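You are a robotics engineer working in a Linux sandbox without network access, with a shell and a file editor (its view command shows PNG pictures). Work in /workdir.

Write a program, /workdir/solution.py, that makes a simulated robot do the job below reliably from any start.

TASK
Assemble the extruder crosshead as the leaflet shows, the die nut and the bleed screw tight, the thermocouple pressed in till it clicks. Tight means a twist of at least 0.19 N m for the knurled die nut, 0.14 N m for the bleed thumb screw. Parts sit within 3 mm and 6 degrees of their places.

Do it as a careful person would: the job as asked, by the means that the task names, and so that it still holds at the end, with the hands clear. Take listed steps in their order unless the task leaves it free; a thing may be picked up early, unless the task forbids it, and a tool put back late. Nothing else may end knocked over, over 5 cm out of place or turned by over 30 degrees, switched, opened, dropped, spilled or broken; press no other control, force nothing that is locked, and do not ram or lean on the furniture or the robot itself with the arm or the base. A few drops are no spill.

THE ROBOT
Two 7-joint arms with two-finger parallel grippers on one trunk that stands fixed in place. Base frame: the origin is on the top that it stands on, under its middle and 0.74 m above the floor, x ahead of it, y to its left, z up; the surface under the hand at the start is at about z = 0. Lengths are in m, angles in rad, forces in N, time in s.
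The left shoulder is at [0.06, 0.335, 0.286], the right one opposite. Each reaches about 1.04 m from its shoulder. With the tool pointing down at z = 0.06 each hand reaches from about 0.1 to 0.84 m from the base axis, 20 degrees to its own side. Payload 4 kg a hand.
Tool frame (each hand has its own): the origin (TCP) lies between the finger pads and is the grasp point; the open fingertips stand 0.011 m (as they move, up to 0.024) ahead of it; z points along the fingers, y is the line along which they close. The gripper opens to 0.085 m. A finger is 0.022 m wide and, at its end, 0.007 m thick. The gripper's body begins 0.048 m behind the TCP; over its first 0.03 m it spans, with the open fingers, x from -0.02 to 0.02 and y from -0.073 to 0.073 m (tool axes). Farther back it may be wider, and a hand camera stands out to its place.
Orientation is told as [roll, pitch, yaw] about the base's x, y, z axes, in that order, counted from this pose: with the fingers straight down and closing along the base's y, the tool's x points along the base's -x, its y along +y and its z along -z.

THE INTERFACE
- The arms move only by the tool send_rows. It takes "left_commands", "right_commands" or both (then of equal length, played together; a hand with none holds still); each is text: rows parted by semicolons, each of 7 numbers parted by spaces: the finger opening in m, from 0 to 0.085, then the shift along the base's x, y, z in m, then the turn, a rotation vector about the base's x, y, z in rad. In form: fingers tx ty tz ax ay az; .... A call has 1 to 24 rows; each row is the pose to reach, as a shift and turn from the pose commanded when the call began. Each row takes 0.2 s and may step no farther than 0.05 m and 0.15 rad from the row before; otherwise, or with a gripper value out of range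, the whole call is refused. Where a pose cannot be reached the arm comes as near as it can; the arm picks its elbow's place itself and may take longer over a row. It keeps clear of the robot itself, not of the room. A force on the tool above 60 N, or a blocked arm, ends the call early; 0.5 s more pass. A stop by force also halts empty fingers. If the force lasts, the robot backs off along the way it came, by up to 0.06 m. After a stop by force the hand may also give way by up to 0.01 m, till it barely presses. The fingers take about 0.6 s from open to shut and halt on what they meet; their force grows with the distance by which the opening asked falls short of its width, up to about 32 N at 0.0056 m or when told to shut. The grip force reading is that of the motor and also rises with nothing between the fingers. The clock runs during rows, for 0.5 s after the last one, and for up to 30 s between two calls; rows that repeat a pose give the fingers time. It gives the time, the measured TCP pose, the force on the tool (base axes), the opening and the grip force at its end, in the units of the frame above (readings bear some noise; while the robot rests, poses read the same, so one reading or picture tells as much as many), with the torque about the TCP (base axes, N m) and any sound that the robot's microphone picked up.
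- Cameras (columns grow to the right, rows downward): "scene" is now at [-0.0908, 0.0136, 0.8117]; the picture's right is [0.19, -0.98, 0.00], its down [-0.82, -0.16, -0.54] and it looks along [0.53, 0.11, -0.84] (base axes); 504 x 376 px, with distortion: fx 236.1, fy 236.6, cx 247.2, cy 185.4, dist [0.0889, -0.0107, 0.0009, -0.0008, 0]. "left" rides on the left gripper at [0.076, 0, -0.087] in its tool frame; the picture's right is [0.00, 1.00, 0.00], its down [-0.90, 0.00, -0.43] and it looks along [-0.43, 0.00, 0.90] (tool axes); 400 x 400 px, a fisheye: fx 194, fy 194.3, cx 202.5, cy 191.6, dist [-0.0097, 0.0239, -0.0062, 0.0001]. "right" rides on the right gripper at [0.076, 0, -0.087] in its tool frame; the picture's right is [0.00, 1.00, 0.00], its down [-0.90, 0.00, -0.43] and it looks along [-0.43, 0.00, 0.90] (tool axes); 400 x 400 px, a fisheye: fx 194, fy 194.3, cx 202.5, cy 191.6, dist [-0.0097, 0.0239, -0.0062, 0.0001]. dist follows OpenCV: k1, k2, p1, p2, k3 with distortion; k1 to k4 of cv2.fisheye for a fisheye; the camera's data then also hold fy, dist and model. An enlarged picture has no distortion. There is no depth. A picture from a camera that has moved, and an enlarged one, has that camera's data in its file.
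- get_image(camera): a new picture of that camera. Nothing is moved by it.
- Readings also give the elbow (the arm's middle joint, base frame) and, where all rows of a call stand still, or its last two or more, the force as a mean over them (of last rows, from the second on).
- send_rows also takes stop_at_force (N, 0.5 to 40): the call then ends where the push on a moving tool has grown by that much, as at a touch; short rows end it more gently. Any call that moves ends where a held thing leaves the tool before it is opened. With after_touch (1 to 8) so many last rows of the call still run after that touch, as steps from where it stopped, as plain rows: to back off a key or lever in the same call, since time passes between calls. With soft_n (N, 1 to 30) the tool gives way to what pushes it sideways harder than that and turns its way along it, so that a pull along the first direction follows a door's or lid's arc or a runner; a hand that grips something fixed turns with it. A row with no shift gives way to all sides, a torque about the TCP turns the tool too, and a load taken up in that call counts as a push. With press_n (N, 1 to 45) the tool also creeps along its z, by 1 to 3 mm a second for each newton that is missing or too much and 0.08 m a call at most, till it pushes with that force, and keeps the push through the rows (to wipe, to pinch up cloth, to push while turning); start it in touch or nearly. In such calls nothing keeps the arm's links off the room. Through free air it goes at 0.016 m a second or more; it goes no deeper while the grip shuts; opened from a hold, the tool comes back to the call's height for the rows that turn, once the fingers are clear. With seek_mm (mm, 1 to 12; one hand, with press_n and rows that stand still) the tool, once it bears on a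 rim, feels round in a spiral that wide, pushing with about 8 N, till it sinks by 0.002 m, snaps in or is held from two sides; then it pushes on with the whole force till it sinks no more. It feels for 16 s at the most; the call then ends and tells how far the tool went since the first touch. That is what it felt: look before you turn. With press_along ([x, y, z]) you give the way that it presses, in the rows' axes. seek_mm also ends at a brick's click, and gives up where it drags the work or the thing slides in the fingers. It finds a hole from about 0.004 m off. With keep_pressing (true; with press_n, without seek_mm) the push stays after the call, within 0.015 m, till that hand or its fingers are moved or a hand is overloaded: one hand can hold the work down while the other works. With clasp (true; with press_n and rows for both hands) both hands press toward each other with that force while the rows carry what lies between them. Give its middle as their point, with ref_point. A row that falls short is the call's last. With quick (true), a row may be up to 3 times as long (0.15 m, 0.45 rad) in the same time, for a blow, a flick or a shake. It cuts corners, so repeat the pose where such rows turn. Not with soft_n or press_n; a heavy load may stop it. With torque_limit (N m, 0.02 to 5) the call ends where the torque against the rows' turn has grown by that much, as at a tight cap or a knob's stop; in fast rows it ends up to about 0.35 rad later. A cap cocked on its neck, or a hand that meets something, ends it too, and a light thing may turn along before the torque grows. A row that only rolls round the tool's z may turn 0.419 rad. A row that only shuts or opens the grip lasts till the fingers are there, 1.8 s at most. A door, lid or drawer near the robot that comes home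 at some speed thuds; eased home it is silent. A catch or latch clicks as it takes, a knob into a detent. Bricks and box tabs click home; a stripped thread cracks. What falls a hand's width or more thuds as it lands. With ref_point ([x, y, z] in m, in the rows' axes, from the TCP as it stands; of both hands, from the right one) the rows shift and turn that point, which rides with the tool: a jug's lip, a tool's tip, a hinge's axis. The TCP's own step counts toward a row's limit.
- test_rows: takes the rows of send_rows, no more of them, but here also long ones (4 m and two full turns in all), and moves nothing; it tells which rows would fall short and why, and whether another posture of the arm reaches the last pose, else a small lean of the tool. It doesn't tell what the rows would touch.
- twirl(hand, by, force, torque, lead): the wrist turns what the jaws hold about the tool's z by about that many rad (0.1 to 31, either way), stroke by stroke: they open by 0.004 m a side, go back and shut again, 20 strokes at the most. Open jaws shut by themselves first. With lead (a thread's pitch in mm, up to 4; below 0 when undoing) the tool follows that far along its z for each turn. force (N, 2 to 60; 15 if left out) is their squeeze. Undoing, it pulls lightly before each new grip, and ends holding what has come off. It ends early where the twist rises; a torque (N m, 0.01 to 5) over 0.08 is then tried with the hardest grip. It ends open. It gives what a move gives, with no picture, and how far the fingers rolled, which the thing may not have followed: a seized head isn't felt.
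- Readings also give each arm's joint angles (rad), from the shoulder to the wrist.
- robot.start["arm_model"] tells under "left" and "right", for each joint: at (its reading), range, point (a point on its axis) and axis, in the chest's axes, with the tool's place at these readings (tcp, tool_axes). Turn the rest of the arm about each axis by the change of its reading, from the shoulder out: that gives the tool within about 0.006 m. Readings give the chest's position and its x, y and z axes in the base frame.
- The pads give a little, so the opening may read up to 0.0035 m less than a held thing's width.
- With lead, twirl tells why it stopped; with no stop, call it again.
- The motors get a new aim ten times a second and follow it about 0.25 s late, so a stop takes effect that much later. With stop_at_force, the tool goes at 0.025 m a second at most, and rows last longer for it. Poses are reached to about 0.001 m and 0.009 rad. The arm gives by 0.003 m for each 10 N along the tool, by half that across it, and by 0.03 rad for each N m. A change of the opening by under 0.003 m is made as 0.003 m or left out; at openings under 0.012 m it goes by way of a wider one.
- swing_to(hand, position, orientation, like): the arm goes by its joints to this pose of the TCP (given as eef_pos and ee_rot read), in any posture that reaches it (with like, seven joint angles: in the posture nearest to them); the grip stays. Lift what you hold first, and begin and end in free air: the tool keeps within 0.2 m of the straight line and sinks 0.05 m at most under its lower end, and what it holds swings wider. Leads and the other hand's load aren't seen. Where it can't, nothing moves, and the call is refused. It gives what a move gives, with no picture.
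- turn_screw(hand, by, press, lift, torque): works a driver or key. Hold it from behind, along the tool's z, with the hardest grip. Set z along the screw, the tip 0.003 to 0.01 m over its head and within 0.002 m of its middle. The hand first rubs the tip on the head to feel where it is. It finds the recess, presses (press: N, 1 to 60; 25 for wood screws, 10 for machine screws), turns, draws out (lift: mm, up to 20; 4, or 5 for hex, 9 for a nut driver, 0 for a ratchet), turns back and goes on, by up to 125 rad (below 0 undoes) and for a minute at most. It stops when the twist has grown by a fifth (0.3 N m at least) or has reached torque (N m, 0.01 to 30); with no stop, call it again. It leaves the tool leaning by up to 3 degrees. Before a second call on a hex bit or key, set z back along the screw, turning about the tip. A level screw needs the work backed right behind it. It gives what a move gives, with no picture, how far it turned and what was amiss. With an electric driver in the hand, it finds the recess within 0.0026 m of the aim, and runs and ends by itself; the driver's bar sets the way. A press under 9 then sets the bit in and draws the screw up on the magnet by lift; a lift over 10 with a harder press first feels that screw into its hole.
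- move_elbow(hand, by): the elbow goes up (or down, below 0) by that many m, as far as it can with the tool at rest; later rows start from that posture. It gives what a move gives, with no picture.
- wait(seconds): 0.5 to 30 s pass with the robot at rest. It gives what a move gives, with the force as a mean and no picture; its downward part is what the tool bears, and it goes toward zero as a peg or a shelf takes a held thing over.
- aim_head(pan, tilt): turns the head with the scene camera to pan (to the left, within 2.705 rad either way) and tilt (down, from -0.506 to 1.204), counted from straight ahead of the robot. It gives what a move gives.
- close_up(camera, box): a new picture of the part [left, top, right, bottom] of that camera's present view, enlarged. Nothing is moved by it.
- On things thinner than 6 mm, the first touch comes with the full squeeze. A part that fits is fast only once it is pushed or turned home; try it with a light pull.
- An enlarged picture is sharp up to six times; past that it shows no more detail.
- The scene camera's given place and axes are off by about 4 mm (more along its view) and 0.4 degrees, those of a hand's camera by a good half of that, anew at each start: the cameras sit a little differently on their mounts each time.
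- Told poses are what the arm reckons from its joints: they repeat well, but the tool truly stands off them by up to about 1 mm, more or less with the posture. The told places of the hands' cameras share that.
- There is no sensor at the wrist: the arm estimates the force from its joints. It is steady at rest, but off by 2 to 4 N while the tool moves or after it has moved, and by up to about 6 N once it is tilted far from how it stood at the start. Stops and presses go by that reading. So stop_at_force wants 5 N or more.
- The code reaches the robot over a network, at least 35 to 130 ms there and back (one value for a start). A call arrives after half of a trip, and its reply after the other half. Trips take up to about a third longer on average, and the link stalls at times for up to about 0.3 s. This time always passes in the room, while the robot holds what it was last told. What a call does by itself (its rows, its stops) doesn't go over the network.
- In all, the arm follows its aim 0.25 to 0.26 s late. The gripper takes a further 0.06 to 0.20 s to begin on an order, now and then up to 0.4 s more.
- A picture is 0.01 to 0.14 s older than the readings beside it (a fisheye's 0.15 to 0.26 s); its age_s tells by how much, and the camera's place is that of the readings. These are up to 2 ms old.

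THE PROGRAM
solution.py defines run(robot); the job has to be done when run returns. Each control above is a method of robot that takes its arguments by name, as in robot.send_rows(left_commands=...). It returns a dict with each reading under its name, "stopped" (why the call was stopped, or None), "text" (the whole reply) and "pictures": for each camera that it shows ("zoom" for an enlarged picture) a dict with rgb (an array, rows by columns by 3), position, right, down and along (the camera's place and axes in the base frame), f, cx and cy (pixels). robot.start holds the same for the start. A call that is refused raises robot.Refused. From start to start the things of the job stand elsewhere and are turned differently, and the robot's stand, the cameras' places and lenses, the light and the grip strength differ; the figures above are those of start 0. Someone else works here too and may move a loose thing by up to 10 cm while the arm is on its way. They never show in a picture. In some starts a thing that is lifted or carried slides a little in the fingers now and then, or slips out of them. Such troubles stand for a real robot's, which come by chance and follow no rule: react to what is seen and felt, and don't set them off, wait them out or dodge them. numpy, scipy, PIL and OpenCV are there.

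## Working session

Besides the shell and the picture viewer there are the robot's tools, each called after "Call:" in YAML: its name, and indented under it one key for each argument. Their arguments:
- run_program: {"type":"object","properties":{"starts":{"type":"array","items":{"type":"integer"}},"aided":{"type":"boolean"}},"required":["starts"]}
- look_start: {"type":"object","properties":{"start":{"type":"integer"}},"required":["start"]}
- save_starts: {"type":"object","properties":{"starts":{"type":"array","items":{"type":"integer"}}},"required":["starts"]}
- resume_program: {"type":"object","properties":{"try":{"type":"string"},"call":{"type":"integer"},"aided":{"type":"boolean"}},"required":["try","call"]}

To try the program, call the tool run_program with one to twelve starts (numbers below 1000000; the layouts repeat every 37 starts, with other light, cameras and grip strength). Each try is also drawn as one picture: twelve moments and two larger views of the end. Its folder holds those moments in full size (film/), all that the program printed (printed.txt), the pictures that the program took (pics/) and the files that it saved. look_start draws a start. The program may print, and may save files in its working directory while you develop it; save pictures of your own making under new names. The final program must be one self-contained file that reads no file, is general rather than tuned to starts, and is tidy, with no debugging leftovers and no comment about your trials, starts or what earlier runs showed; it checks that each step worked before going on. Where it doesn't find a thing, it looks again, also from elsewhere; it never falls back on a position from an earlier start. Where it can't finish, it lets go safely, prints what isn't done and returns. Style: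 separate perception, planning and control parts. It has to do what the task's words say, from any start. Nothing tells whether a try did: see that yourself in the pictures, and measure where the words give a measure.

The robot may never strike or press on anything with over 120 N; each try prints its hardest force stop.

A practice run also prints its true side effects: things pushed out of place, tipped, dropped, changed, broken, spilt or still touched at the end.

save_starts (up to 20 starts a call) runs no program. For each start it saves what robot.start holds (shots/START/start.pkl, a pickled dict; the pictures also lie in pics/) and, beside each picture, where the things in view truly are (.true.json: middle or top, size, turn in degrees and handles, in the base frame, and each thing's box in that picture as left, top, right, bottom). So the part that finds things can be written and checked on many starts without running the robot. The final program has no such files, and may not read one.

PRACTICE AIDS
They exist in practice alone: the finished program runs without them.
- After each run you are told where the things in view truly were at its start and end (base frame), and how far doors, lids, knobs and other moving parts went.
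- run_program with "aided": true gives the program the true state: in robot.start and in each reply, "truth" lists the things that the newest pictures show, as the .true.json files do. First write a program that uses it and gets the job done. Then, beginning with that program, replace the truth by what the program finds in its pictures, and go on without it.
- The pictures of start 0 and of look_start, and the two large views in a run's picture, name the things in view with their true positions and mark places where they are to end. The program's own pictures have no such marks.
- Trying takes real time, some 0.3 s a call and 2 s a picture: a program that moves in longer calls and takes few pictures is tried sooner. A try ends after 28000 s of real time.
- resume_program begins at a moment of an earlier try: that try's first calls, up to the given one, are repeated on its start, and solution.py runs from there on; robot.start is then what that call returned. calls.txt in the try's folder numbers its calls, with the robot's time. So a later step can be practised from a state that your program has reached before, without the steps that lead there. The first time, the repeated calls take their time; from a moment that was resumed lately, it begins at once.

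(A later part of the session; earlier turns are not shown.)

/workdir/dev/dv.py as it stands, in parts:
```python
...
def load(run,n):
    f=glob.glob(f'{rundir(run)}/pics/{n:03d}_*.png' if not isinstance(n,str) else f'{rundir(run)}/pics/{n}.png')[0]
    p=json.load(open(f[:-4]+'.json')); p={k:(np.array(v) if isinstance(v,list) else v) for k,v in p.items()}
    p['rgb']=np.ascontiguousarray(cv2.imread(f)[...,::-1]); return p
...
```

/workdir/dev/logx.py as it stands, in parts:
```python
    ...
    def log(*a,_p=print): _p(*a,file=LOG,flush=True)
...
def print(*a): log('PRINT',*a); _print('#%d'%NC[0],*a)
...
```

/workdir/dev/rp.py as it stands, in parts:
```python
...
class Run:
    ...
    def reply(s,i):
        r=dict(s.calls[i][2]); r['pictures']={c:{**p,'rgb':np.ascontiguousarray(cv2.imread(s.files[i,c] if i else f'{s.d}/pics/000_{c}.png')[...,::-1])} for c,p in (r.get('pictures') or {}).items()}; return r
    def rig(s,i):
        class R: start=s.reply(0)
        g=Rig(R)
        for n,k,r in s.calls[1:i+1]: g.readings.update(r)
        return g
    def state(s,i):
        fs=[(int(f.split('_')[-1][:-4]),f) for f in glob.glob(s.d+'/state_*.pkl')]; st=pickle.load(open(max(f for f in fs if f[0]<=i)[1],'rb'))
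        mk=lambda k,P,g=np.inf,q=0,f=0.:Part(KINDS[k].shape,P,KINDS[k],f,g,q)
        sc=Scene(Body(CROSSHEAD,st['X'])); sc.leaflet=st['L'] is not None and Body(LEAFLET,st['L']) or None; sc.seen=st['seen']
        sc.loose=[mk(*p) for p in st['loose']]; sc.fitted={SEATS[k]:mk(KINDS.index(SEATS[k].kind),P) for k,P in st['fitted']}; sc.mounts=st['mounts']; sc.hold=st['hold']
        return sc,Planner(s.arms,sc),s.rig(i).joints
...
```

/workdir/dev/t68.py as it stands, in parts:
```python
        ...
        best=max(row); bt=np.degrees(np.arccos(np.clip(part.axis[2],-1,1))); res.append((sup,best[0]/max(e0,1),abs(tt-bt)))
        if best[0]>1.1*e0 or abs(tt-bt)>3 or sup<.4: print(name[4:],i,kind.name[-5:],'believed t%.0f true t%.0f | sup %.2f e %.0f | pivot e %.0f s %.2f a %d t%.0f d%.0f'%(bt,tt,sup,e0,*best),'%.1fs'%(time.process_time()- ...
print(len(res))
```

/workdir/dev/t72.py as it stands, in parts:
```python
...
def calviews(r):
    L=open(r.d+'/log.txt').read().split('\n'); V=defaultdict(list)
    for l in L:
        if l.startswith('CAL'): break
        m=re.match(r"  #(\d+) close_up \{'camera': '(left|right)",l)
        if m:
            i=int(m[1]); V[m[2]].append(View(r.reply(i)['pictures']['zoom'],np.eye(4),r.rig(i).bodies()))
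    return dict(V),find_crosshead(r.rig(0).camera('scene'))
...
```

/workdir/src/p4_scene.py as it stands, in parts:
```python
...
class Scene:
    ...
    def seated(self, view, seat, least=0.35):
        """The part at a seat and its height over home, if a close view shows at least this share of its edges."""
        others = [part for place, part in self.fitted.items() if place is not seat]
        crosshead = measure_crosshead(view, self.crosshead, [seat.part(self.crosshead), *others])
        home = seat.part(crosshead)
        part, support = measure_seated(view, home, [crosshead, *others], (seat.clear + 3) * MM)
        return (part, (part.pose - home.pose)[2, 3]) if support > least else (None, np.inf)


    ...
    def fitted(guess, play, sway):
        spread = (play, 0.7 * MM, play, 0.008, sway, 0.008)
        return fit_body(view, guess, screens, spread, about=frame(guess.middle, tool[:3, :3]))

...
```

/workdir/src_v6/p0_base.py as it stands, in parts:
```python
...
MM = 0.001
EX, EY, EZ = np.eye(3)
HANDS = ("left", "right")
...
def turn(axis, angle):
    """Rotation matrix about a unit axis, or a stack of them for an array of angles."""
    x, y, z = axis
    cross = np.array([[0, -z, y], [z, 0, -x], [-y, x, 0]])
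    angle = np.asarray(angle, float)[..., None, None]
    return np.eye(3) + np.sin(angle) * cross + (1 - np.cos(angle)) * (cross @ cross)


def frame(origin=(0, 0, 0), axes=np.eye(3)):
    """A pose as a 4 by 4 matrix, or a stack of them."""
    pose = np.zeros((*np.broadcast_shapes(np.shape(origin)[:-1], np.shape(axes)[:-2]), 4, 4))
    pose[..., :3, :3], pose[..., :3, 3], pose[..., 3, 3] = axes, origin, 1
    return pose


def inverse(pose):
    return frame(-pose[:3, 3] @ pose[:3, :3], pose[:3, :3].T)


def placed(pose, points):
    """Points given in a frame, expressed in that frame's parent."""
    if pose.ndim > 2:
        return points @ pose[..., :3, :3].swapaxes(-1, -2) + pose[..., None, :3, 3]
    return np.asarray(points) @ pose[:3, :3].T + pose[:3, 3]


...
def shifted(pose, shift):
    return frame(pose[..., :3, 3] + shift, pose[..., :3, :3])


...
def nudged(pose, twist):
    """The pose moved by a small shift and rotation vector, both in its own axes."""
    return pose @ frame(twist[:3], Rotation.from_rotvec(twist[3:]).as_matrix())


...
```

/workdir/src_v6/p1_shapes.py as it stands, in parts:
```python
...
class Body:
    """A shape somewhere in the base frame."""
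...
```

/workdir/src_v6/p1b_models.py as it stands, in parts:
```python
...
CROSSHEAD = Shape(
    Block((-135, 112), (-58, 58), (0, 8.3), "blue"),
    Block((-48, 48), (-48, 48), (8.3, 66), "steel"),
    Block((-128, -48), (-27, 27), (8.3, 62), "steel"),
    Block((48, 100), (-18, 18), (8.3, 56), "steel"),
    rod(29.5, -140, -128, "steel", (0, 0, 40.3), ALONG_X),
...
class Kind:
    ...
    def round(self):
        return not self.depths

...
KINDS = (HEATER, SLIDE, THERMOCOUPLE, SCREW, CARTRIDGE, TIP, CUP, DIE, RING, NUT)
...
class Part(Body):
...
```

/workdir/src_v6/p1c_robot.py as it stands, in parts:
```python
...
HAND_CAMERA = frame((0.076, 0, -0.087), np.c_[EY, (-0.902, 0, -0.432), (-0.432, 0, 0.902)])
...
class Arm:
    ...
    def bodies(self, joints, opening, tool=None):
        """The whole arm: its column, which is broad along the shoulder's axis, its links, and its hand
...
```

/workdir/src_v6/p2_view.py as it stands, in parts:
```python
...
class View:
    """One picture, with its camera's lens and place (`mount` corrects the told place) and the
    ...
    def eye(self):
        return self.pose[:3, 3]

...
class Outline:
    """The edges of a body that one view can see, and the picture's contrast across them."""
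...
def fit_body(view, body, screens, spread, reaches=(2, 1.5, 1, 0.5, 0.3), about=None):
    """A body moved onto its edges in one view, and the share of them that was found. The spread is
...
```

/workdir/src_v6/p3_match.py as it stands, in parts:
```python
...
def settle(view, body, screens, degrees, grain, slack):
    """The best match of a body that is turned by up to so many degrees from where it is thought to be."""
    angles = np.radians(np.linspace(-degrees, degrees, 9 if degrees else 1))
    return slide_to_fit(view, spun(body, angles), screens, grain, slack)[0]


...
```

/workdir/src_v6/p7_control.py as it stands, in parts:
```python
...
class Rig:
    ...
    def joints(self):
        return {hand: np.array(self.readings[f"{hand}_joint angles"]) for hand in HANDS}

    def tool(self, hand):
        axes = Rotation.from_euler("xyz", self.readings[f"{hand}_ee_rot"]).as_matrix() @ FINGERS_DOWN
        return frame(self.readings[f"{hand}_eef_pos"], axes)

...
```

View /workdir/pics/m.png

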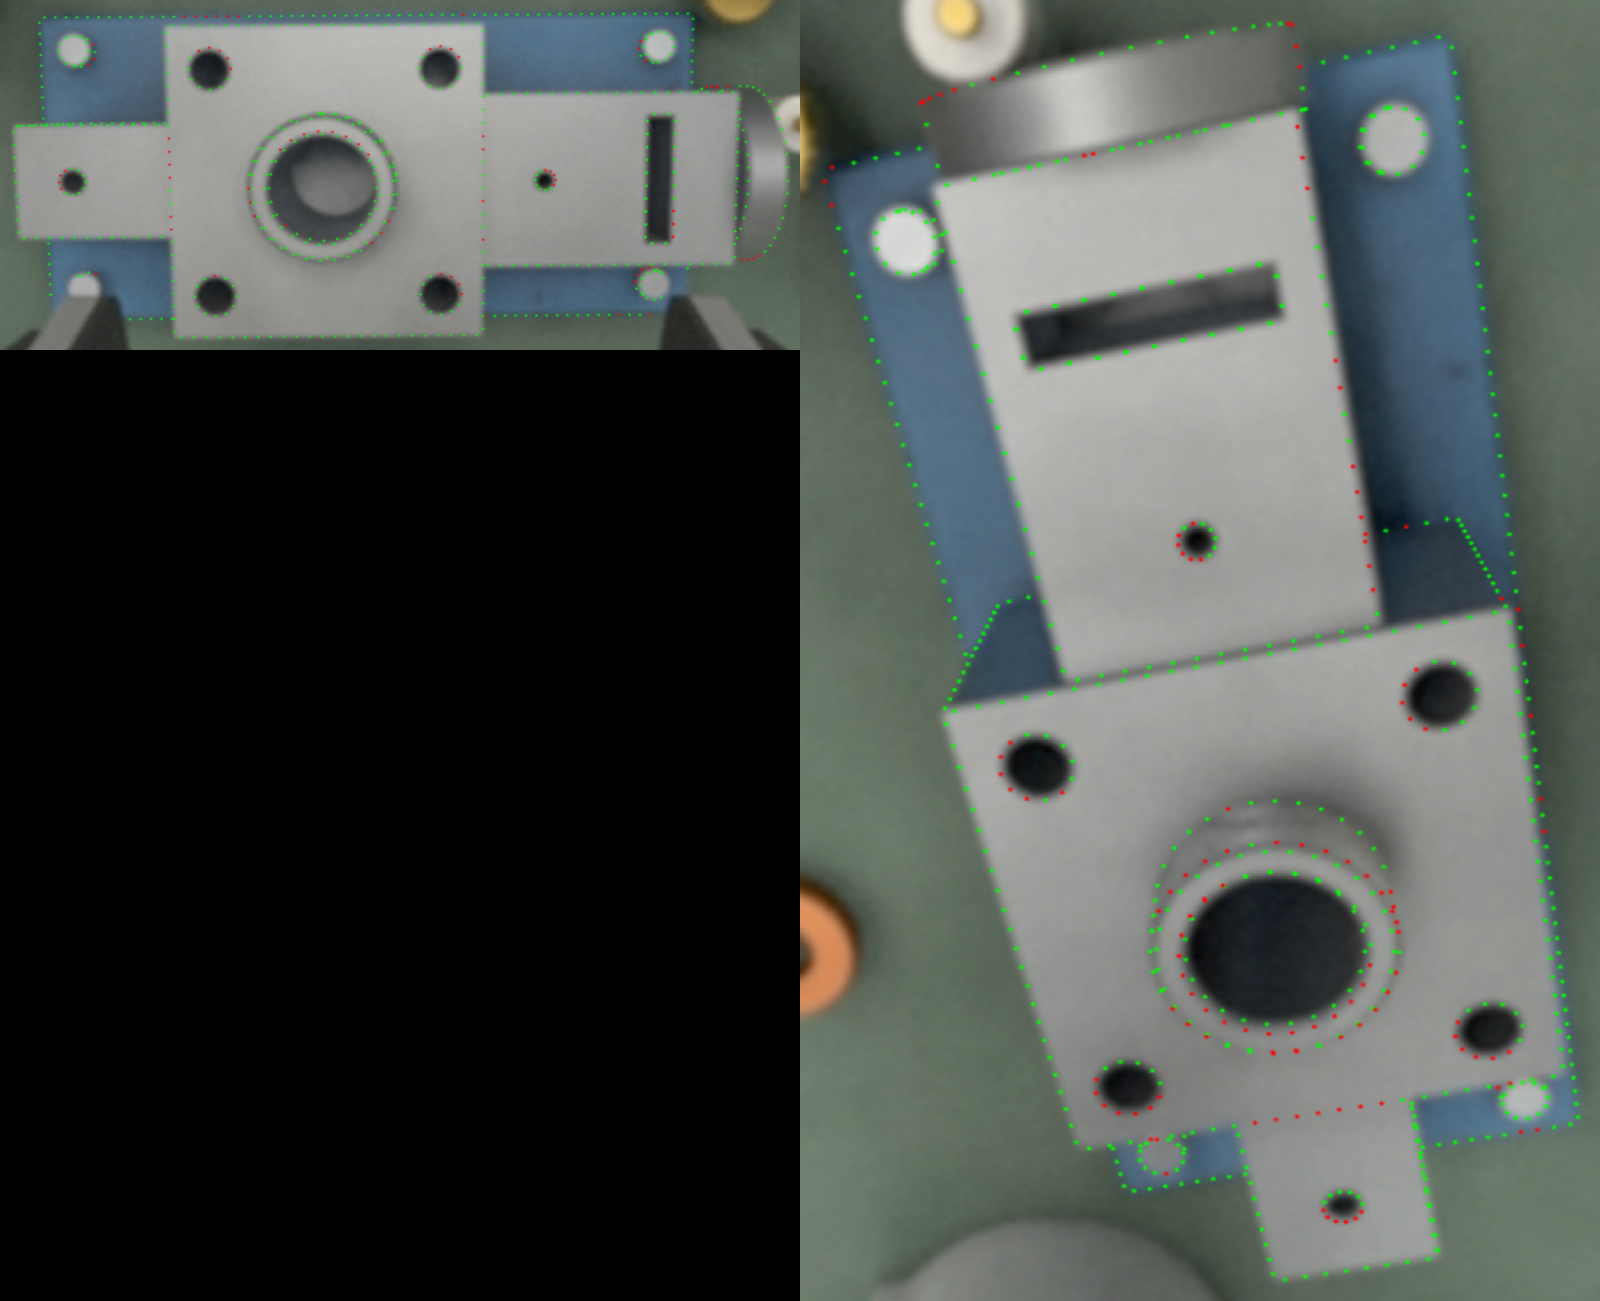

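```bash
cd /workdir/dev; export OMP_NUM_THREADS=1 OPENBLAS_NUM_THREADS=1; cat > t74.py <<'E'
from t72 import *
r=Run('015_start86')
X=Body(CROSSHEAD,frame((.15,-.16,0),turn(EZ,-np.pi/2))); ims=[]
L=open(r.d+'/log.txt').read().split('\n'); ids=[21,24,27]
for k,l in enumerate(L[:-2]):
    m=re.match(r"  #(\d+) close_up \{'camera': 'right",l)
    if m and 'measure_crosshead' in L[k+1]+L[k+2] and int(m[1])<600: ids.append(int(m[1]))
last=None
for i in ids:
    g=r.rig(i); q=g.joints['right']
    if last is not None and np.abs(q-last).max()<.15: continue
    last=q
    v=View(r.reply(i)['pictures']['zoom'],np.eye(4),g.bodies())
    try: sc=r.state(i)[0]; scr=list(sc.fitted.values())
    except: scr=[]
    rough = settle(v, X, scr, 0, 1.5 * MM, 0.02).body
    b,s=fit_body(v, rough, scr, [5 * MM] * 3 + [0.01, 0.01, 0.02], (4, 3,3, 2,2, 1,1, 0.5))
    c=np.array([0,0,.05]); d=(placed(b.pose,c)-placed(X.pose,c))*1000
    print(i,'sup %.2f'%s,'world',d.round(1),'cam',(d@v.told[:3,:3]).round(1),'dip %.0f'%np.degrees(np.arcsin(-v.told[2,2])),'dist %.2f'%np.linalg.norm(v.eye-placed(X.pose,c)),q.round(2))
E
python3 t74.py
```

```text
21 sup 0.87 world [-0.4 -1.4  2.7] cam [-1.4 -0.2 -2.7] dip 85 dist 0.25 [ 0.7   0.15 -0.01  2.2  -0.26  1.08  2.59]
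24 sup 0.88 world [1.8 0.9 2.5] cam [-1.9  0.8 -2.4] dip 85 dist 0.25 [ 0.42  0.63 -1.39  2.08  0.58  1.4   2.76]
27 sup 0.83 world [-1.5 -3.9  1.5] cam [-0.7  4.3  0.4] dip 65 dist 0.26 [-0.65 -0.25 -1.53  2.27 -0.33  0.9   0.71]
88 sup 0.72 world [-0.7 -2.6  2.7] cam [ 0.7  3.8 -0.3] dip 50 dist 0.24 [ 1.02  0.25 -0.01  2.12  0.01  1.03  0.01]
234 sup 0.70 world [ 0.2 -3.1  2.2] cam [ 0.2  3.8 -0.7] dip 65 dist 0.27 [ 1.18  0.16 -0.09  2.2   0.02  0.78  0.3 ]
245 sup 0.79 world [ 0.6 -3.   2.8] cam [ 1.1  3.7 -1.4] dip 65 dist 0.27 [ 1.22  0.18 -0.04  2.2   0.01  0.75  0.13]
248 sup 0.69 world [-0.9 -1.4  2.4] cam [ 1.6  1.3 -2. ] dip 65 dist 0.23 [ 1.23  0.18  0.    2.21  0.01  0.76 -1.58]
251 sup 0.85 world [-1.6 -0.4  2.7] cam [ 1.2  0.1 -2.9] dip 65 dist 0.21 [ 2.24  0.28  1.21  2.25 -0.36  0.83 -2.89]
517 sup 0.78 world [-0.4 -0.6  2.6] cam [ 0.4 -0.1 -2.6] dip 80 dist 0.25 [ 1.21  0.09 -0.01  2.22  0.1   1.09 -2.84]
561 sup 0.88 world [-0.4 -1.8  3.6] cam [ 0.6  4.  -0.6] dip 35 dist 0.21 [ 1.06  0.34 -0.02  2.05 -0.    1.28 -0.02]
572 sup 0.82 world [-0.5 -2.5  3.4] cam [ 0.8  4.1 -1.1] dip 50 dist 0.25 [ 1.08  0.16  0.01  2.12 -0.01  1.11 -0.01]
575 sup 0.75 world [-0.7 -0.4  2.4] cam [ 0.8  0.2 -2.4] dip 85 dist 0.26 [ 1.53  0.13  0.05  2.19  0.22  1.13 -2.64]
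578 sup 0.81 world [-2.9 -0.   2.2] cam [ 1.  -2.6 -2.5] dip 85 dist 0.26 [ 1.91  0.55  1.6   2.17 -0.51  1.42 -2.81]
582 sup 0.81 world [-1.7 -0.4  2.1] cam [ 1.6 -0.5 -2.2] dip 85 dist 0.26 [ 2.04  0.3   1.03  2.11 -0.12  1.21 -2.66]
585 sup 0.79 world [-1.2 -2.2  1.8] cam [ 2.2  1.8 -1.2] dip 65 dist 0.25 [ 2.16 -0.26  0.91  2.37  0.27  0.95 -1.43]
588 sup 0.78 world [ 0.8 -2.8  2.3] cam [ 0.3  3.6 -0.9] dip 65 dist 0.26 [ 2.25 -0.28  0.94  2.37  0.27  0.95  0.26]
```

```bash
cd /workdir/dev; export OMP_NUM_THREADS=1 OPENBLAS_NUM_THREADS=1; cat > t75.py <<'E'
"""free fits of the crosshead in all hand views of it -> xviews.pkl"""
from t72 import *
out={}
for name in sys.argv[1:]:
    r=Run(name); L=open(r.d+'/log.txt').read().split('\n')
    m=[re.match(r'CAL \[\s*(\S+)\s+(\S+)\s*\] (\S+)',l) for l in L if l.startswith('CAL')][-1]; x,y,a=map(float,m.groups())
    a=np.round(a/45)*45; R=turn(EZ,np.radians(a)); p=np.array([x,y,0])
    p=np.array([.3465,.2051,0]) if a==-135 else np.round(p,2)
    X=Body(CROSSHEAD,frame(p,R)); cal=True; last={h:None for h in HANDS}; rows=[]
    for k,l in enumerate(L[:-2]):
        if l.startswith('CAL'): cal=False
        m=re.match(r"  #(\d+) close_up \{'camera': '(left|right)",l)
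        if not m or not (cal or 'measure_crosshead' in L[k+1]+L[k+2]): continue
        i,h=int(m[1]),m[2]; g=r.rig(i); q=g.joints[h]
        if last[h] is not None and np.abs(q-last[h]).max()<.2: continue
        last[h]=q; v=View(r.reply(i)['pictures']['zoom'],np.eye(4),g.bodies()); scr=[]
        if not cal:
            sc=r.state(i)[0]; scr=list(sc.fitted.values())
            if sc.hold: scr.append(Part(KINDS[sc.hold[1]].shape,g.tool(h)@inverse(sc.hold[2]),KINDS[sc.hold[1]]))
        rough = settle(v, X, scr, 0, 1.5 * MM, 0.015).body
        b,s=fit_body(v, rough, scr, [5 * MM] * 3 + [0.006, 0.006, 0.015], (3, 2, 1, 0.5))
        rows.append(dict(i=i,h=h,cal=cal,told=v.told,pose=b.pose,sup=s,q=q,n=len(Outline(v,b,scr,0).points)))
    out[name]=(X.pose,rows); print(name,len(rows),flush=True); pickle.dump(out,open('xviews.pkl','wb'))
E
time python3 t75.py $(ls ../runs | grep "^01[45]") | tr '\n' ' '
```

```text
014_start15 22 014_start28 15 014_start33 20 014_start35 13 014_start36 18 014_start40 21 014_start49 15 014_start50 21 014_start51 13 014_start58 20 015_start10 21 015_start11 22 015_start16 33 015_start31 24 015_start34 21 015_start65 23 015_start72 21 015_start73 21 015_start8 21 015_start86 26 015_start88 27 015_start9 19 
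real	3m54.133s
user	3m50.703s
sys	0m2.931s
```

```bash
cd /workdir/dev; export OMP_NUM_THREADS=1 OPENBLAS_NUM_THREADS=1; cat > t76.py <<'E'
from t72 import *
from scipy.optimize import least_squares
D=pickle.load(open('xviews.pkl','rb')); c=np.array([0,0,.05]); W=np.array([1,1,.5])
def fit(X,rows,off):
    def res(x):
        out=[]
        for r in rows:
            cam=shifted(r['told']@nudged(np.eye(4),np.r_[x[:3]*MM,x[3:6]*.004]),x[6:]*MM)
            seen=inverse(r['told'])@r['pose']; model=inverse(cam)@X
            out+=[*(placed(seen,c)-placed(model,c))*1000*W/.5,*Rotation.from_matrix(seen[:3,:3]@model[:3,:3].T).as_rotvec()/np.array([.006,.006,.002])]
        return np.r_[out,x[:3]/2.2,x[3:6],x[6:]/off]
    s=least_squares(res,np.zeros(9),loss='soft_l1'); e=s.fun[:-9].reshape(-1,6)[:,:2]*.5
    return s.x,np.linalg.norm(e,axis=1)
for name,(X,rows) in D.items():
    for h in HANDS:
        R=[r for r in rows if r['h']==h and r['sup']>.6 and r['n']>100]
        x,e=fit(X,R,2); x0,e0=fit(X,R,.01)
        print(name[4:].ljust(8),h[0],'%2d'%len(R),'mount',x[:3].round(1),(x[3:6]*.229).round(2),'off',x[6:].round(1),'res %.1f max %.1f | no off %.1f max %.1f'%(e.mean(),e.max(),e0.mean(),e0.max()))
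E
python3 t76.py
```

```text
start15  l 12 mount [ 0.5 -0.6  0.4] [ 0.08 -0.04 -0.05] off [-0.1  0.3 -0.6] res 0.1 max 0.2 | no off 0.3 max 0.5
start15  r 10 mount [2.1 2.3 3.6] [0.02 0.1  0.1 ] off [ 0.8 -0.3 -0.2] res 0.2 max 0.4 | no off 0.7 max 1.2
start28  l  8 mount [ 1.  -0.1 -5. ] [0.   0.05 0.14] off [-1.  -0.2  0.2] res 0.3 max 0.6 | no off 0.9 max 1.6
start28  r  7 mount [ 1.4  3.3 -2.2] [-0.08 -0.06  0.27] off [-0.1  0.5  0.1] res 0.2 max 0.3 | no off 0.5 max 1.1
start33  l 11 mount [ 3.4 -1.3 -0.4] [ 0.3   0.09 -0.06] off [ 0.1 -1.5 -0.1] res 0.3 max 0.7 | no off 1.2 max 2.0
start33  r  6 mount [-0.6  0.3  1.1] [ 0.06  0.15 -0.07] off [ 1.1 -0.2 -0.6] res 0.1 max 0.2 | no off 0.7 max 1.8
start35  l  4 mount [-0.1  1.6 -7.3] [0.01 0.1  0.01] off [-0.9 -0.5  0.7] res 0.2 max 0.3 | no off 0.8 max 1.2
start35  r  9 mount [-0.1  2.2  1.9] [ 0.03  0.1  -0.04] off [ 0.2 -0.1  0.1] res 0.2 max 0.3 | no off 0.3 max 0.5
start36  l 13 mount [-0.7  2.   2.1] [0.01 0.08 0.03] off [ 2.1 -0.4 -0.9] res 0.3 max 0.9 | no off 1.6 max 3.5
start36  r  4 mount [ 0.9  1.5 -2.8] [ 0.02  0.06 -0.12] off [-0.3  0.   0.7] res 0.5 max 0.9 | no off 0.6 max 1.2
start40  l  9 mount [ 0.8 -0.9 -1. ] [ 0.15  0.19 -0.06] off [ 0.2 -1.1 -0.3] res 0.2 max 0.4 | no off 0.7 max 1.8
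start40  r 12 mount [ 1.  -1.  -0.4] [ 0.03  0.06 -0.01] off [ 0.1  0.  -0.3] res 0.1 max 0.3 | no off 0.2 max 0.3
start49  l  8 mount [ 0.6 -0.4 -1.1] [ 0.04  0.2  -0.02] off [-0.3  0.2 -1. ] res 0.2 max 0.3 | no off 0.4 max 0.7
start49  r  7 mount [-0.8  0.8 -1.6] [-0.02 -0.08  0.24] off [ 0.4 -0.4  0. ] res 0.1 max 0.2 | no off 0.4 max 0.7
start50  l  8 mount [0.1 0.7 5.6] [ 0.12  0.11 -0.09] off [-0.8 -0.7 -0.5] res 0.2 max 0.4 | no off 0.9 max 1.6
start50  r 13 mount [ 2.7  1.5 -3.3] [-0.05  0.23 -0.09] off [0.9 0.  0.2] res 0.2 max 0.5 | no off 0.5 max 1.6
start51  l  5 mount [ 0.4 -0.5 -0.7] [-0.01  0.01 -0.06] off [-0.  -0.6  0. ] res 0.1 max 0.2 | no off 0.5 max 1.0
start51  r  8 mount [ 0.7  3.3 -0.7] [ 0.04 -0.13 -0.02] off [ 0.9  0.6 -0.1] res 0.2 max 0.3 | no off 0.8 max 1.6
start58  l  7 mount [ 2.2  0.2 -3.7] [0.09 0.06 0.01] off [ 0.1 -1.  -0.5] res 0.2 max 0.5 | no off 0.6 max 1.8
start58  r 13 mount [ 0.1 -1.  -4.6] [-0.02  0.19 -0.08] off [ 0.4 -0.9  0.5] res 0.4 max 1.5 | no off 1.0 max 1.8
start10  l 14 mount [ 1.  -0.9 -3.1] [-0.02  0.11  0.06] off [-1.1 -0.4  0. ] res 0.2 max 0.4 | no off 1.1 max 1.6
start10  r  7 mount [-0.  -0.1 -0.6] [ 0.03 -0.04 -0.03] off [-0.1 -0.5  0.4] res 0.2 max 0.3 | no off 0.3 max 1.0
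start11  l 13 mount [-0.7  0.5  1.5] [ 0.11 -0.17  0.11] off [ 0.1  1.6 -0.6] res 0.3 max 0.4 | no off 1.1 max 2.5
start11  r  8 mount [0.2 1.2 1.2] [ 0.06 -0.07  0.05] off [ 0.3  1.  -0.6] res 0.2 max 0.4 | no off 0.8 max 1.8
start16  l 23 mount [0.2 0.4 3.1] [-0.13 -0.05 -0.06] off [-0.7  0.6 -0.6] res 0.2 max 0.3 | no off 0.8 max 1.3
start16  r 10 mount [ 0.8 -0.4 -1.4] [-0.07  0.05  0.01] off [ 0.1 -0.4  0.1] res 0.1 max 0.2 | no off 0.3 max 0.6
start31  l 12 mount [1.6 1.9 2.7] [0.01 0.16 0.23] off [ 1.  -1.3 -1.7] res 0.2 max 0.4 | no off 1.3 max 2.3
start31  r 12 mount [-0.4  1.9 -0.9] [-0.09  0.13  0.06] off [-0.3 -0.1 -0.2] res 0.2 max 0.4 | no off 0.4 max 0.6
start34  l 13 mount [ 2.7  1.7 -3.3] [0.17 0.18 0.  ] off [-0.4  0.1 -0.1] res 0.4 max 1.2 | no off 0.5 max 1.0
start34  r  7 mount [-0.6  1.   0.3] [-0.08 -0.01 -0.01] off [ 0.  -0.3 -0.2] res 0.1 max 0.3 | no off 0.3 max 0.5
start65  l 10 mount [-3.1  1.2  1.6] [ 0.09 -0.06 -0.1 ] off [-1.   0.6 -0.1] res 0.2 max 0.3 | no off 1.0 max 1.8
start65  r 13 mount [ 2.7  0.7 -1.2] [ 0.08 -0.22  0.04] off [0.1 0.3 0.2] res 0.2 max 0.6 | no off 0.3 max 0.7
start72  l 12 mount [ 0.9  3.8 -1.5] [ 0.04 -0.16  0.25] off [ 0.1  0.2 -0.9] res 0.2 max 0.4 | no off 0.3 max 0.7
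start72  r  8 mount [-0.3 -1.2  1.4] [-0.03  0.08 -0.19] off [-0.5 -0.4  0.4] res 0.4 max 0.7 | no off 0.7 max 1.0
start73  l 14 mount [-0.7 -3.  -4.1] [0.11 0.11 0.02] off [ 0.2  0.4 -0.6] res 0.5 max 1.7 | no off 0.7 max 1.7
start73  r  7 mount [-0.8 -0.2  4.7] [-0.09  0.2  -0.17] off [-0.1  0.3  0.1] res 0.3 max 0.7 | no off 0.4 max 0.7
start8   l 14 mount [ 1.5 -0.3  1.7] [ 0.18  0.15 -0.12] off [-0.1  0.3 -0.2] res 0.2 max 0.3 | no off 0.2 max 0.6
start8   r  7 mount [-0.8  1.1 -2.3] [ 0.03 -0.01 -0.23] off [ 1.  -1.5  0. ] res 0.4 max 0.7 | no off 1.6 max 2.7
start86  l 12 mount [-0.1  2.6 -3.1] [ 0.03 -0.08  0.1 ] off [-0.1 -0.7  0.1] res 0.2 max 0.4 | no off 0.7 max 1.0
start86  r 14 mount [-0.1 -0.8 -0.1] [ 0.04 -0.1   0.52] off [ 0.9  1.6 -2.2] res 1.2 max 3.6 | no off 2.4 max 3.9
start88  l 10 mount [-1.8  1.3 -0.3] [ 0.04  0.04 -0.04] off [ 0.   0.1 -0.1] res 0.2 max 0.4 | no off 0.2 max 0.4
start88  r 16 mount [ 0.8 -0.  -5.4] [-0.01 -0.11 -0.01] off [-0.1  0.7 -0.8] res 0.2 max 0.7 | no off 0.6 max 1.2
start9   l 12 mount [ 1.9  0.9 -1.9] [ 0.02 -0.06  0.01] off [-1.  -0.3 -0.6] res 0.2 max 0.4 | no off 0.7 max 1.6
start9   r  7 mount [0.4 0.2 2.1] [ 0.01 -0.   -0.12] off [0.4 0.2 0. ] res 0.2 max 0.2 | no off 0.4 max 0.7
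```

```bash
cd /workdir/dev; export OMP_NUM_THREADS=1 OPENBLAS_NUM_THREADS=1; cat > t77.py <<'E'
from t72 import *
from scipy.optimize import least_squares
exec(open('t76.py').read().split('for name,')[0].split('\n',2)[2])
def joint(X,R,off,loss='soft_l1',sz=1.):
    def res(x):
        out=[]; B=nudged(X,np.r_[x[:2]*MM,0,0,0,x[2]*.01])
        for r in R:
            y=x[3:].reshape(2,9)[HANDS.index(r['h'])]
            cam=shifted(r['told']@nudged(np.eye(4),np.r_[y[:3]*2.2*MM,y[3:6]*.003]),y[6:]*MM*off*np.array([1,1,sz]))
            seen=inverse(r['told'])@r['pose']; model=inverse(cam)@B
            out+=[*(placed(seen,c)-placed(model,c))*1000*W/.3,*Rotation.from_matrix(seen[:3,:3]@model[:3,:3].T).as_rotvec()/np.array([.004,.004,.002])]
        return np.r_[out,x[:3]/50,x[3:]]
    x=least_squares(res,np.zeros(21),loss=loss).x
    return {h:nudged(np.eye(4),np.r_[y[:3]*2.2*MM,y[3:6]*.003]) for h,y in zip(HANDS,x[3:].reshape(2,9))},x[:3]
tcp=inverse(HAND_CAMERA)[:3,3]+np.array([0,0,.03]); E=defaultdict(list)
for name,(X,rows) in D.items():
    old=Run(name).state(10**6)[0].mounts; cal=[r for r in rows if r['cal']]
    cand={'old':old,'new':joint(X,cal,.8)[0],'nooff':joint(X,cal,.01)[0],'new z.5':joint(X,cal,.8,sz=.6)[0]}
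    for h in HANDS:
        x,e=fit(X,[r for r in rows if r['h']==h and r['sup']>.6 and r['n']>100],2); ref=nudged(np.eye(4),np.r_[x[:3]*MM,x[3:6]*.004])
        for k,M in cand.items(): E[k].append((placed(M[h],tcp)-placed(ref,tcp))*1000)
for k,e in E.items(): e=np.array(e); print(k,'rms',np.sqrt((e**2).mean(0)).round(2),'max',np.abs(e).max(0).round(1),'86r',e[39].round(1))
E
python3 t77.py
```

```text
old rms [0.43 0.38 0.63] max [1.7 1.3 2.3] 86r [1.7 1.2 2.3]
new rms [0.26 0.22 0.35] max [1.3 0.7 0.9] 86r [ 1.3 -0.3 -0.2]
nooff rms [0.38 0.29 0.56] max [1.9 0.7 2.3] 86r [1.9 0.5 2.3]
new z.5 rms [0.26 0.24 0.46] max [1.3 0.7 1.7] 86r [ 1.3 -0.5  1.7]
```

```bash
cd /workdir; grep -H "seek_mm" -B4 -A2 runs/01[45]*/log.txt | grep "lower\|went since" | sed 's/runs\///; s/\/log.txt//' | cut -c1-130; echo; grep -h "^    lower" runs/015*/log.txt | awk '{print $(NF)}' | tr -d ']' | sort -n | tail -8 | tr '\n' ' '; grep -c "stop_at_force': 14" runs/015*/log.txt | tr '\n' ' '; grep -h REFUSED runs/015*/log.txt | cut -c1-160 | head -20; sed -n '/    def seated/,/^$/p' src/p4_scene.py
```

```text
014_start33-    lower 0.4s thermocouple [ 0.5  0.1 17.3]
014_start33-      | the left tool went since the first touch: [-0.0007, 0.0017, -0.0132]
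014_start33-    lower 0.4s thermocouple [-0.4 -0.4 18.1]
014_start33-      | the left tool went since the first touch: [-0.0007, -0.0008, -0.0022]
014_start33-    lower 0.4s thermocouple [ 0.3  0.4 17.7]
014_start33-      | the left tool went since the first touch: [0.0008, -0.0018, -0.0184]
014_start33-    lower 0.4s bleed screw [-0.1  0.1 11.8]
014_start33-      | the left tool went since the first touch: [0.0001, 0.0001, -0.0001]
014_start36-    lower 0.4s screen slide [-0.7  0.4 39.9]
014_start36-      | the left tool went since the first touch: [-0.0025, 0.0, -0.04]
014_start40-    lower 0.3s thermocouple [ 0.1 -0.1 16.7]
014_start40-      | the right tool went since the first touch: [-0.0027, -0.0006, -0.0026]
014_start49-    lower 0.5s thermocouple [ 0.4 -0.2 17.7]
014_start49-      | the right tool went since the first touch: [-0.0001, -0.0003, -0.0003]
014_start50-    lower 0.3s thermocouple [ 0.9 -0.7 17.2]
014_start50-      | the left tool went since the first touch: [-0.0002, 0.0006, -0.0152]
014_start50-    lower 0.5s flow cartridge [ 0.6 -0.6 54.9]
014_start50-      | the right tool went since the first touch: [0.003, -0.003, -0.0036]
014_start51-    lower 0.3s thermocouple [-0.8  0.7 17.7]
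014_start51-      | the right tool went since the first touch: [0.0038, -0.0006, -0.0183]
014_start58-    lower 0.3s thermocouple [ 0.8  0.  17.2]
014_start58-      | the right tool went since the first touch: [-0.0042, -0.0004, -0.0034]
014_start58-    lower 0.5s thermocouple [ 0.9 -0.  16.5]
014_start58-      | the right tool went since the first touch: [-0.0008, -0.0014, -0.003]
015_start10-    lower 0.5s thermocouple [-0.6 -0.4 18. ]
015_start10-      | the right tool went since the first touch: [0.0026, -0.0001, -0.0188]
015_start16-    lower 0.5s thermocouple [-0.8 -0.9  5.9]
015_start16-      | the left tool went since the first touch: [0.0044, 0.0009, -0.0045]
015_start16-    lower 0.4s thermocouple [ 0.2 -0.3 15.9]
015_start16-      | the left tool went since the first touch: [0.0098, 0.0026, -0.0238]
015_start31-    lower 0.5s thermocouple [ 0.5  0.1 18. ]
015_start31-      | the right tool went since the first touch: [0.0055, 0.0006, -0.0087]
015_start65-    lower 0.5s bleed screw [ 0.6 -0.2 13. ]
015_start65-      | the left tool went since the first touch: [-0.0012, 0.0004, -0.0046]
015_start8-    lower 0.4s guide tip [ 0.9 -0.2 12.5]
015_start8-      | the left tool went since the first touch: [-0.0018, 0.0019, -0.0208]
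015_start86-    lower 0.5s cartridge heater [ 0.4  0.4 39.4]
015_start86-      | the right tool went since the first touch: [-0.0009, 0.0001, -0.0008]
015_start86-    lower 0.6s screen slide [-0.2  0.9 38.7]
015_start86-      | the right tool went since the first touch: [-0.0008, -0.0044, -0.04]
015_start86-    lower 0.7s die cup [ 0.7 -0.6  5.4]
015_start86-      | the right tool went since the first touch: [0.0016, -0.0008, -0.0009]
015_start88-    lower 0.6s thermocouple [-0.6 -0.2 17.5]
015_start88-      | the right tool went since the first touch: [0.0041, 0.0004, -0.0068]
015_start88-    lower 0.4s thermocouple [-0.8  0.2 17.1]
015_start88-      | the right tool went since the first touch: [0.0002, -0.001, -0.0018]
015_start88-    lower 0.5s guide tip [ 0.2 -0.4 13.4]
015_start88-      | the left tool went since the first touch: [-0.0031, 0.0028, -0.0202]

12.5 13.4 15.9 17.1 17.4 17.5 38.7 39.4 runs/015_start10/log.txt:1 runs/015_start11/log.txt:0 runs/015_start16/log.txt:2 runs/015_start31/log.txt:1 runs/015_start34/log.txt:0 runs/015_start65/log.txt:1 runs/015_start72/log.txt:1 runs/015_start73/log.txt:0 runs/015_start8/log.txt:3 runs/015_start86/log.txt:3 runs/015_start88/log.txt:3 runs/015_start9/log.txt:0   #177 swing_to left REFUSED swing_to was refused: it found no way there; nothing moved [ 0.3   0.04  0.19  1.1   0.23  1.26 -0.34] [ 0.52  0.24  0.14  1.09  1.
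  #179 swing_to left REFUSED swing_to was refused: it found no way there; nothing moved [ 0.52  0.24  0.13  1.09  1.15  0.19 -0.39] [ 0.63  0.45 -0.02  1.08  2.
  #179 swing_to left REFUSED swing_to was refused: it found no way there; nothing moved [ 0.52  0.24  0.13  1.09  1.15  0.19 -0.39] [ 0.57  0.35  0.06  1.08  1.
  #593 swing_to right REFUSED swing_to was refused: it found no way there; nothing moved [ 0.39  0.1   0.12  0.9  -0.03  1.5  -2.61] [ 0.3   0.59 -0.14  0.79 -1
  #594 swing_to right REFUSED swing_to was refused: it found no way there; nothing moved [ 0.34  0.35 -0.02  0.84 -0.61  0.87 -2.2 ] [ 0.3   0.59 -0.14  0.79 -1
  #797 swing_to right REFUSED swing_to was refused: it found no way there; nothing moved [ 0.33  0.1   0.04  0.9  -0.    1.5  -0.17] [ 0.23  0.6  -0.17  0.77 -1
  #798 swing_to right REFUSED swing_to was refused: it found no way there; nothing moved [ 0.26  0.35 -0.11  0.83 -0.61  0.88 -0.26] [ 0.23  0.6  -0.17  0.77 -1
  #200 swing_to left REFUSED swing_to was refused: it found no way there; nothing moved [-0.16  0.82 -0.02  1.38 -0.4   1.38  2.48] [0.53 0.39 0.16 1.   0.75 1.
  #164 swing_to left REFUSED swing_to was refused: it found no way there; nothing moved [ 0.24  0.03 -0.08  1.76 -0.79  0.82 -0.64] [ 0.96  0.02  0.05  1.5  -1.
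  #165 swing_to left REFUSED swing_to was refused: it found no way there; nothing moved [ 0.38  0.03 -0.24  1.62 -1.17  0.32 -0.27] [ 0.96  0.02  0.05  1.5  -1.
  #338 swing_to right REFUSED swing_to was refused: it found no way there; nothing moved [ 0.96  0.56 -0.07  1.4   0.87  0.18  0.35] [ 0.76  0.47 -0.06  1.14  1
  #194 swing_to right REFUSED swing_to was refused: it found no way there; nothing moved [ 0.79  0.7  -0.04  1.81 -1.36  0.64  2.17] [ 0.09  0.49 -0.06  2.38 -1
  #294 swing_to left REFUSED swing_to was refused: it found no way there; nothing moved [ 0.91  0.11 -0.59  0.76  0.23  1.25 -0.16] [ 0.57  0.18 -0.57  1.12  1.
  #295 swing_to left REFUSED swing_to was refused: it found no way there; nothing moved [ 0.76  0.14 -0.56  0.94  0.63  0.84 -0.26] [ 0.57  0.18 -0.57  1.12  1.
  #297 swing_to left REFUSED swing_to was refused: it found no way there; nothing moved [ 0.64  0.17 -0.49  1.12  0.98  0.4  -0.34] [ 0.22  0.26 -0.57  1.47  1.
  #298 swing_to left REFUSED swing_to was refused: it found no way there; nothing moved [ 0.42  0.22 -0.55  1.3   1.3  -0.01 -0.35] [ 0.22  0.26 -0.57  1.47  1.
    def seated(self, view, seat, least=0.35):
        """The part at a seat and its height over home, if a close view shows at least this share of its edges."""
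        others = [part for place, part in self.fitted.items() if place is not seat]
        crosshead = measure_crosshead(view, self.crosshead, [seat.part(self.crosshead), *others])
        home = seat.part(crosshead)
        part, support = measure_seated(view, home, [crosshead, *others], (seat.clear + 3) * MM)
        return (part, (part.pose - home.pose)[2, 3]) if support > least else (None, np.inf)
```

```bash
cd /workdir; sed -n 76,236p src/p4_scene.py
```

```text
        return np.hypot(self.cells[:, 0] / 0.5, self.cells[:, 1] / 0.28)

    def inset(self, points):
        """How far inside the bench's edge each point lies."""
        return (MAT.half - np.abs(local(self.crosshead.pose @ MAT.pose, points)))[..., :2].min(-1)

    def sunk(self, part, bodies=None):
        """How deep a part reaches into some bodies, by default the fixed ones."""
        return -Obstacles(bodies or self.fixed()).distance(part.skin(4 * MM), 0.01).min()

    def clashes(self, part):
        """Whether a part takes up the place of a known one."""
        return any(np.linalg.norm(known.middle - part.middle) < 0.01 or self.sunk(part, [known]) > 3 * MM
                   for known in self.loose if level_distance(known.middle, part.middle) < 0.09)

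    def supports(self, part, slack):
        """Whether there is something to bear a part, or a hole to stand in, within some distance."""
        if part.lowest < part.floor - MM:
            holes = placed(self.rack.pose, np.array(RACK_HOLES) * MM)
            return min(level_distance(hole, part.middle) for hole in holes) < slack + 6 * MM
        under = np.array([(*part.middle[:2], part.floor - MM)])
        return not part.floor or Obstacles([self.crosshead, self.rack]).distance(under, slack)[0] < slack

    def barred(self):
        """Bodies that fill the spaces where no loose part gets to."""
        return [self.wall, *([Body(BEHIND_LEAFLET, self.leaflet.pose)] if self.leaflet else [])]

    def plausible(self, part, robot):
        """Whether a part could rest where it is, given the robot's bodies."""
        if sum(part.resembles(mistake, 0.015) for mistake in self.mistaken) > 1:
            return False
        solid = [] if part.lowest < part.floor - MM else self.fixed()
        return self.supports(part, 3 * MM) and self.sunk(part, [*solid, *robot, *self.barred()]) < 7 * MM

    def found(self, kind):
        """The loose parts that are the likeliest to be of a kind."""
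        parts = sorted((part for part in self.loose if part.kind is kind), key=lambda part: -part.quality)
        return parts[:kind.count - [seat.kind for seat in self.fitted].count(kind)]

    def surplus(self, kind):
        """How many more parts of a kind seem to be there than the job has."""
        return [thing.kind for thing in (*self.loose, *self.fitted)].count(kind) - kind.count

    def missing(self):
        return [kind for kind in KINDS if self.surplus(kind) < 0]

    def forget_doubtful(self):
        """Forgets the parts among which one must be mistaken."""
        self.loose = [part for part in self.loose if self.surplus(part.kind) <= 0]

    def disown(self, part):
        """Forgets a part that proved not to be there; after the second time it is not believed in again."""
        self.loose.remove(part)
        self.mistaken.append(part)

    def exchange(self, old, new):
        self.loose = [new if part is old else part for part in self.loose]
        return new

    def update(self, view):
        """Checks the known parts against an enlarged picture, and adds those that it newly shows."""
        renamed = []
        for part in [part for part in self.loose if plainly_shows(view, part.middle)]:
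            match = refined(view, part, self.screens(part), 0, 8 * MM)
            if match.in_sight > 0.7 and match.quality < min(0.25, part.quality / 3):
                self.loose.remove(part)
            elif match.in_sight > 0.8 and view.pixel_size(part.middle) < 0.7 * part.grain:
                self.loose.remove(part)
                renamed.append(match.body)
        self.add_parts(view)
        self.loose += [part for part in renamed if not self.clashes(part)]
        self.seen |= self.clear_in(view)

    def add_parts(self, view):
        """Looks for a part in each blob that nothing known explains."""
        sight = view.pose[:3, 2]
        rays = view.rays(max(1.0, 1.5 * MM / view.pixel_size(view.eye - sight * view.eye[2] / min(sight[2], -0.3))))
        points = view.eye - rays * view.eye[2] / np.minimum(rays[..., 2:], -0.05)
        patch = Patch(view, view.eye + 0.02 * rays, self.screens())
        strange = (patch.plain < 2) & patch.open & (self.inset(points) > 0.02) & (rays[..., 2] < -GRAZING)
        strange &= view.eye[2] + patch.depths * rays[..., 2] < (np.max(self.levels) + 2) * MM
        for _ in range(30):
            depth = cv2.distanceTransform(np.pad(np.uint8(strange), 1), cv2.DIST_L2, 3)[1:-1, 1:-1]
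            seed = np.unravel_index(depth.argmax(), depth.shape)
            if depth[seed] < 2.5:
                return
            part = self.part_on(view, rays[seed])
            explained = part and widened(looks_of(part, view.eye, rays)[1] >= 0, 2)
            if part:
                self.loose.append(part)
            if not (part and (explained & strange).any()):
                blobs = cv2.connectedComponents(np.uint8(strange))[1]
                explained = (blobs == blobs[seed]) & (np.linalg.norm(points - points[seed], axis=2) < 0.05)
            strange &= ~explained

    def matches_on(self, view, ray, kinds, screens):
        """The parts of some kinds that could lie on a sight line, the best match first."""
        levels = [[part for part in hypotheses(view.eye, ray, kinds, *np.array(level) * MM)
                   if self.supports(part, 0.02)] for level in self.levels]
        return identify(view, levels, screens, lambda part: self.plausible(part, view.robot))

    def part_on(self, view, ray):
        """The part that lies on a sight line, if there is one; a kind that is missing is the likelier."""
        matches = self.matches_on(view, ray, KINDS, self.screens())
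        matches.sort(key=lambda match: -match.score * (1 if self.surplus(match.body.kind) < 0 else 0.75))
        for match in matches[:2]:
            least = 0.35 if self.surplus(match.body.kind) < 0 else 0.6
            if match.quality > least and match.score > 100 and match.in_sight > 0.6 and not self.clashes(match.body):
                return replace(match.body, grain=view.pixel_size(match.body.middle), quality=match.quality)
        return None

    def clear_in(self, view):
        """For each cell, whether a part on it would stand clear in a view."""
        spots = self.places()[:, None] + np.array([0.002, 0.03, 0.065])[:, None] * EZ
        clear = plainly_shows(view, spots).all(1)
        for body, level in product((*view.robot, *self.bulky(), self.crosshead), range(3)):
            spot = spots[clear, level]
            clear[clear] = ~body.hides(view.eye + 1.15 * (spot - view.eye) if body.shape.printed else spot, view.eye)
        return clear

    def measure(self, view, part):
        """A loose part fitted to its edges in a close view, and the share of them that was found.
        It counts as lying in another rest if that suits its colours and shows more of its edges."""
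        others = self.things(part)
        same = refined(view, part, others, 12, 8 * MM)
        rivals = [match.body for match in self.matches_on(view, unit(part.middle - view.eye), [part.kind], others)
                  if match.score > 0.65 * same.score and angle_between(match.body.axis, part.axis) > 0.3]
        fits = [measure_resting(view, guess, others) for guess in (part, same.body, *rivals)]
        merits = [evidence(view, fit[0], others) * (1.1 if k < 2 else 1) for k, fit in enumerate(fits)]
        found, support = fits[np.argmax(merits)]
        found = replace(found, grain=min(part.grain, view.pixel_size(part.middle)), quality=part.quality)
        if self.sunk(found, others) < -2 * MM:
            return found, support
        leaning = fit_body(view, found, others, (3 * MM,) * 3 + (0.25,) * 3, (3, 3, 2, 2, 1.5, 1, 1, 0.5, 0.3))
        return leaning if leaning[1] > support + 0.12 else (found, support)

    def sighted(self, view, part):
        """A loose part as it is found again, and measured, in a hand's view of its surroundings."""
        self.update(view)
        found = min((found for found in self.loose if found.kind is part.kind), default=None,
                    key=lambda found: level_distance(found.middle, part.middle))
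        if not found or level_distance(found.middle, part.middle) > 0.04:
            raise Trouble(f"the {part.kind.name} is no longer where it was")
        measured, support = self.measure(view, found)
        return self.exchange(found, measured if support > 0.3 else found)

    def seated(self, view, seat, least=0.35):
        """The part at a seat and its height over home, if a close view shows at least this share of its edges."""
        others = [part for place, part in self.fitted.items() if place is not seat]
        crosshead = measure_crosshead(view, self.crosshead, [seat.part(self.crosshead), *others])
        home = seat.part(crosshead)
        part, support = measure_seated(view, home, [crosshead, *others], (seat.clear + 3) * MM)
        return (part, (part.pose - home.pose)[2, 3]) if support > least else (None, np.inf)


def measure_resting(view, part, screens):
    """A part that stands or lies freely, fitted to its edges, and the share of them that was found."""
    sway = 0.003 if abs(part.axis[2]) > 0.999 else 0.03
    return fit_body(view, part, screens, (3 * MM, 3 * MM, 0.5 * MM, sway, sway, 0.1))
```

```bash
cd /workdir; sed -n 1,123p src/p0_base.py | grep -v "^$" | sed -n 1,110p
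```

```text
"""Assemble the extruder crosshead as its leaflet shows.
The file has five parts: models (the shapes of the parts, the bench and the robot), perception
(finding and measuring those shapes in pictures), planning (grips, postures and clear paths),
control (guarded moves) and the job itself. Lengths are in m unless a name or note says mm.
"""
from collections import defaultdict
from contextlib import contextmanager, suppress
from dataclasses import dataclass, replace
from functools import cached_property, lru_cache
from itertools import chain, islice, product
import cv2
import numpy as np
from scipy.spatial.transform import Rotation
MM = 0.001
EX, EY, EZ = np.eye(3)
HANDS = ("left", "right")
def other(hand):
    return HANDS[hand == "left"]
class Trouble(Exception):
    """A step did not work; the message says what was seen or felt."""
class Refusal(Trouble):
    """The robot refused a call."""
class Lost(Trouble):
    """A part was sought all over the bench in vain."""
# ======================================================================================
# Geometry
# ======================================================================================
def dot(a, b):
    return np.einsum("...i,...i", a, b)
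def unit(v):
    v = np.asarray(v, float)
    return v / np.maximum(np.sqrt(dot(v, v)), 1e-12)[..., None]
def turn(axis, angle):
    """Rotation matrix about a unit axis, or a stack of them for an array of angles."""
    x, y, z = axis
    cross = np.array([[0, -z, y], [z, 0, -x], [-y, x, 0]])
    angle = np.asarray(angle, float)[..., None, None]
    return np.eye(3) + np.sin(angle) * cross + (1 - np.cos(angle)) * (cross @ cross)
def frame(origin=(0, 0, 0), axes=np.eye(3)):
    """A pose as a 4 by 4 matrix, or a stack of them."""
    pose = np.zeros((*np.broadcast_shapes(np.shape(origin)[:-1], np.shape(axes)[:-2]), 4, 4))
    pose[..., :3, :3], pose[..., :3, 3], pose[..., 3, 3] = axes, origin, 1
    return pose
def inverse(pose):
    return frame(-pose[:3, 3] @ pose[:3, :3], pose[:3, :3].T)
def placed(pose, points):
    """Points given in a frame, expressed in that frame's parent."""
    if pose.ndim > 2:
        return points @ pose[..., :3, :3].swapaxes(-1, -2) + pose[..., None, :3, 3]
    return np.asarray(points) @ pose[:3, :3].T + pose[:3, 3]
def local(pose, points):
    """Points given in a frame's parent, expressed in that frame."""
    return (np.asarray(points) - pose[:3, 3]) @ pose[:3, :3]
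def shifted(pose, shift):
    return frame(pose[..., :3, 3] + shift, pose[..., :3, :3])
def turned(pose, rotation, about):
    return frame(about + rotation @ (pose[:3, 3] - about), rotation @ pose[:3, :3])
def nudged(pose, twist):
    """The pose moved by a small shift and rotation vector, both in its own axes."""
    return pose @ frame(twist[:3], Rotation.from_rotvec(twist[3:]).as_matrix())
def axes_along(z):
    """Some right-handed axes with the given z."""
    z = unit(z)
    x = unit(np.cross(EY if abs(z[1]) < 0.9 else EX, z))
    return np.c_[x, np.cross(z, x), z]
def angle_between(a, b):
    return float(np.arccos(np.clip(unit(a) @ unit(b), -1, 1)))
def change_between(start, end):
    """The shift and the rotation vector, in the parent's axes, that take one pose to another."""
    return np.r_[(end - start)[:3, 3], Rotation.from_matrix(end[:3, :3] @ start[:3, :3].T).as_rotvec()]
def changed(pose, change):
    return frame(pose[:3, 3] + change[:3], Rotation.from_rotvec(change[3:]).as_matrix() @ pose[:3, :3])
def alike(a, b, distance, angle):
    """Whether two poses lie within a distance and an angle of each other."""
    change = change_between(a, b)
    return np.linalg.norm(change[:3]) < distance and np.linalg.norm(change[3:]) < angle
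def level_distance(a, b):
    return float(np.hypot(a[0] - b[0], a[1] - b[1]))
```

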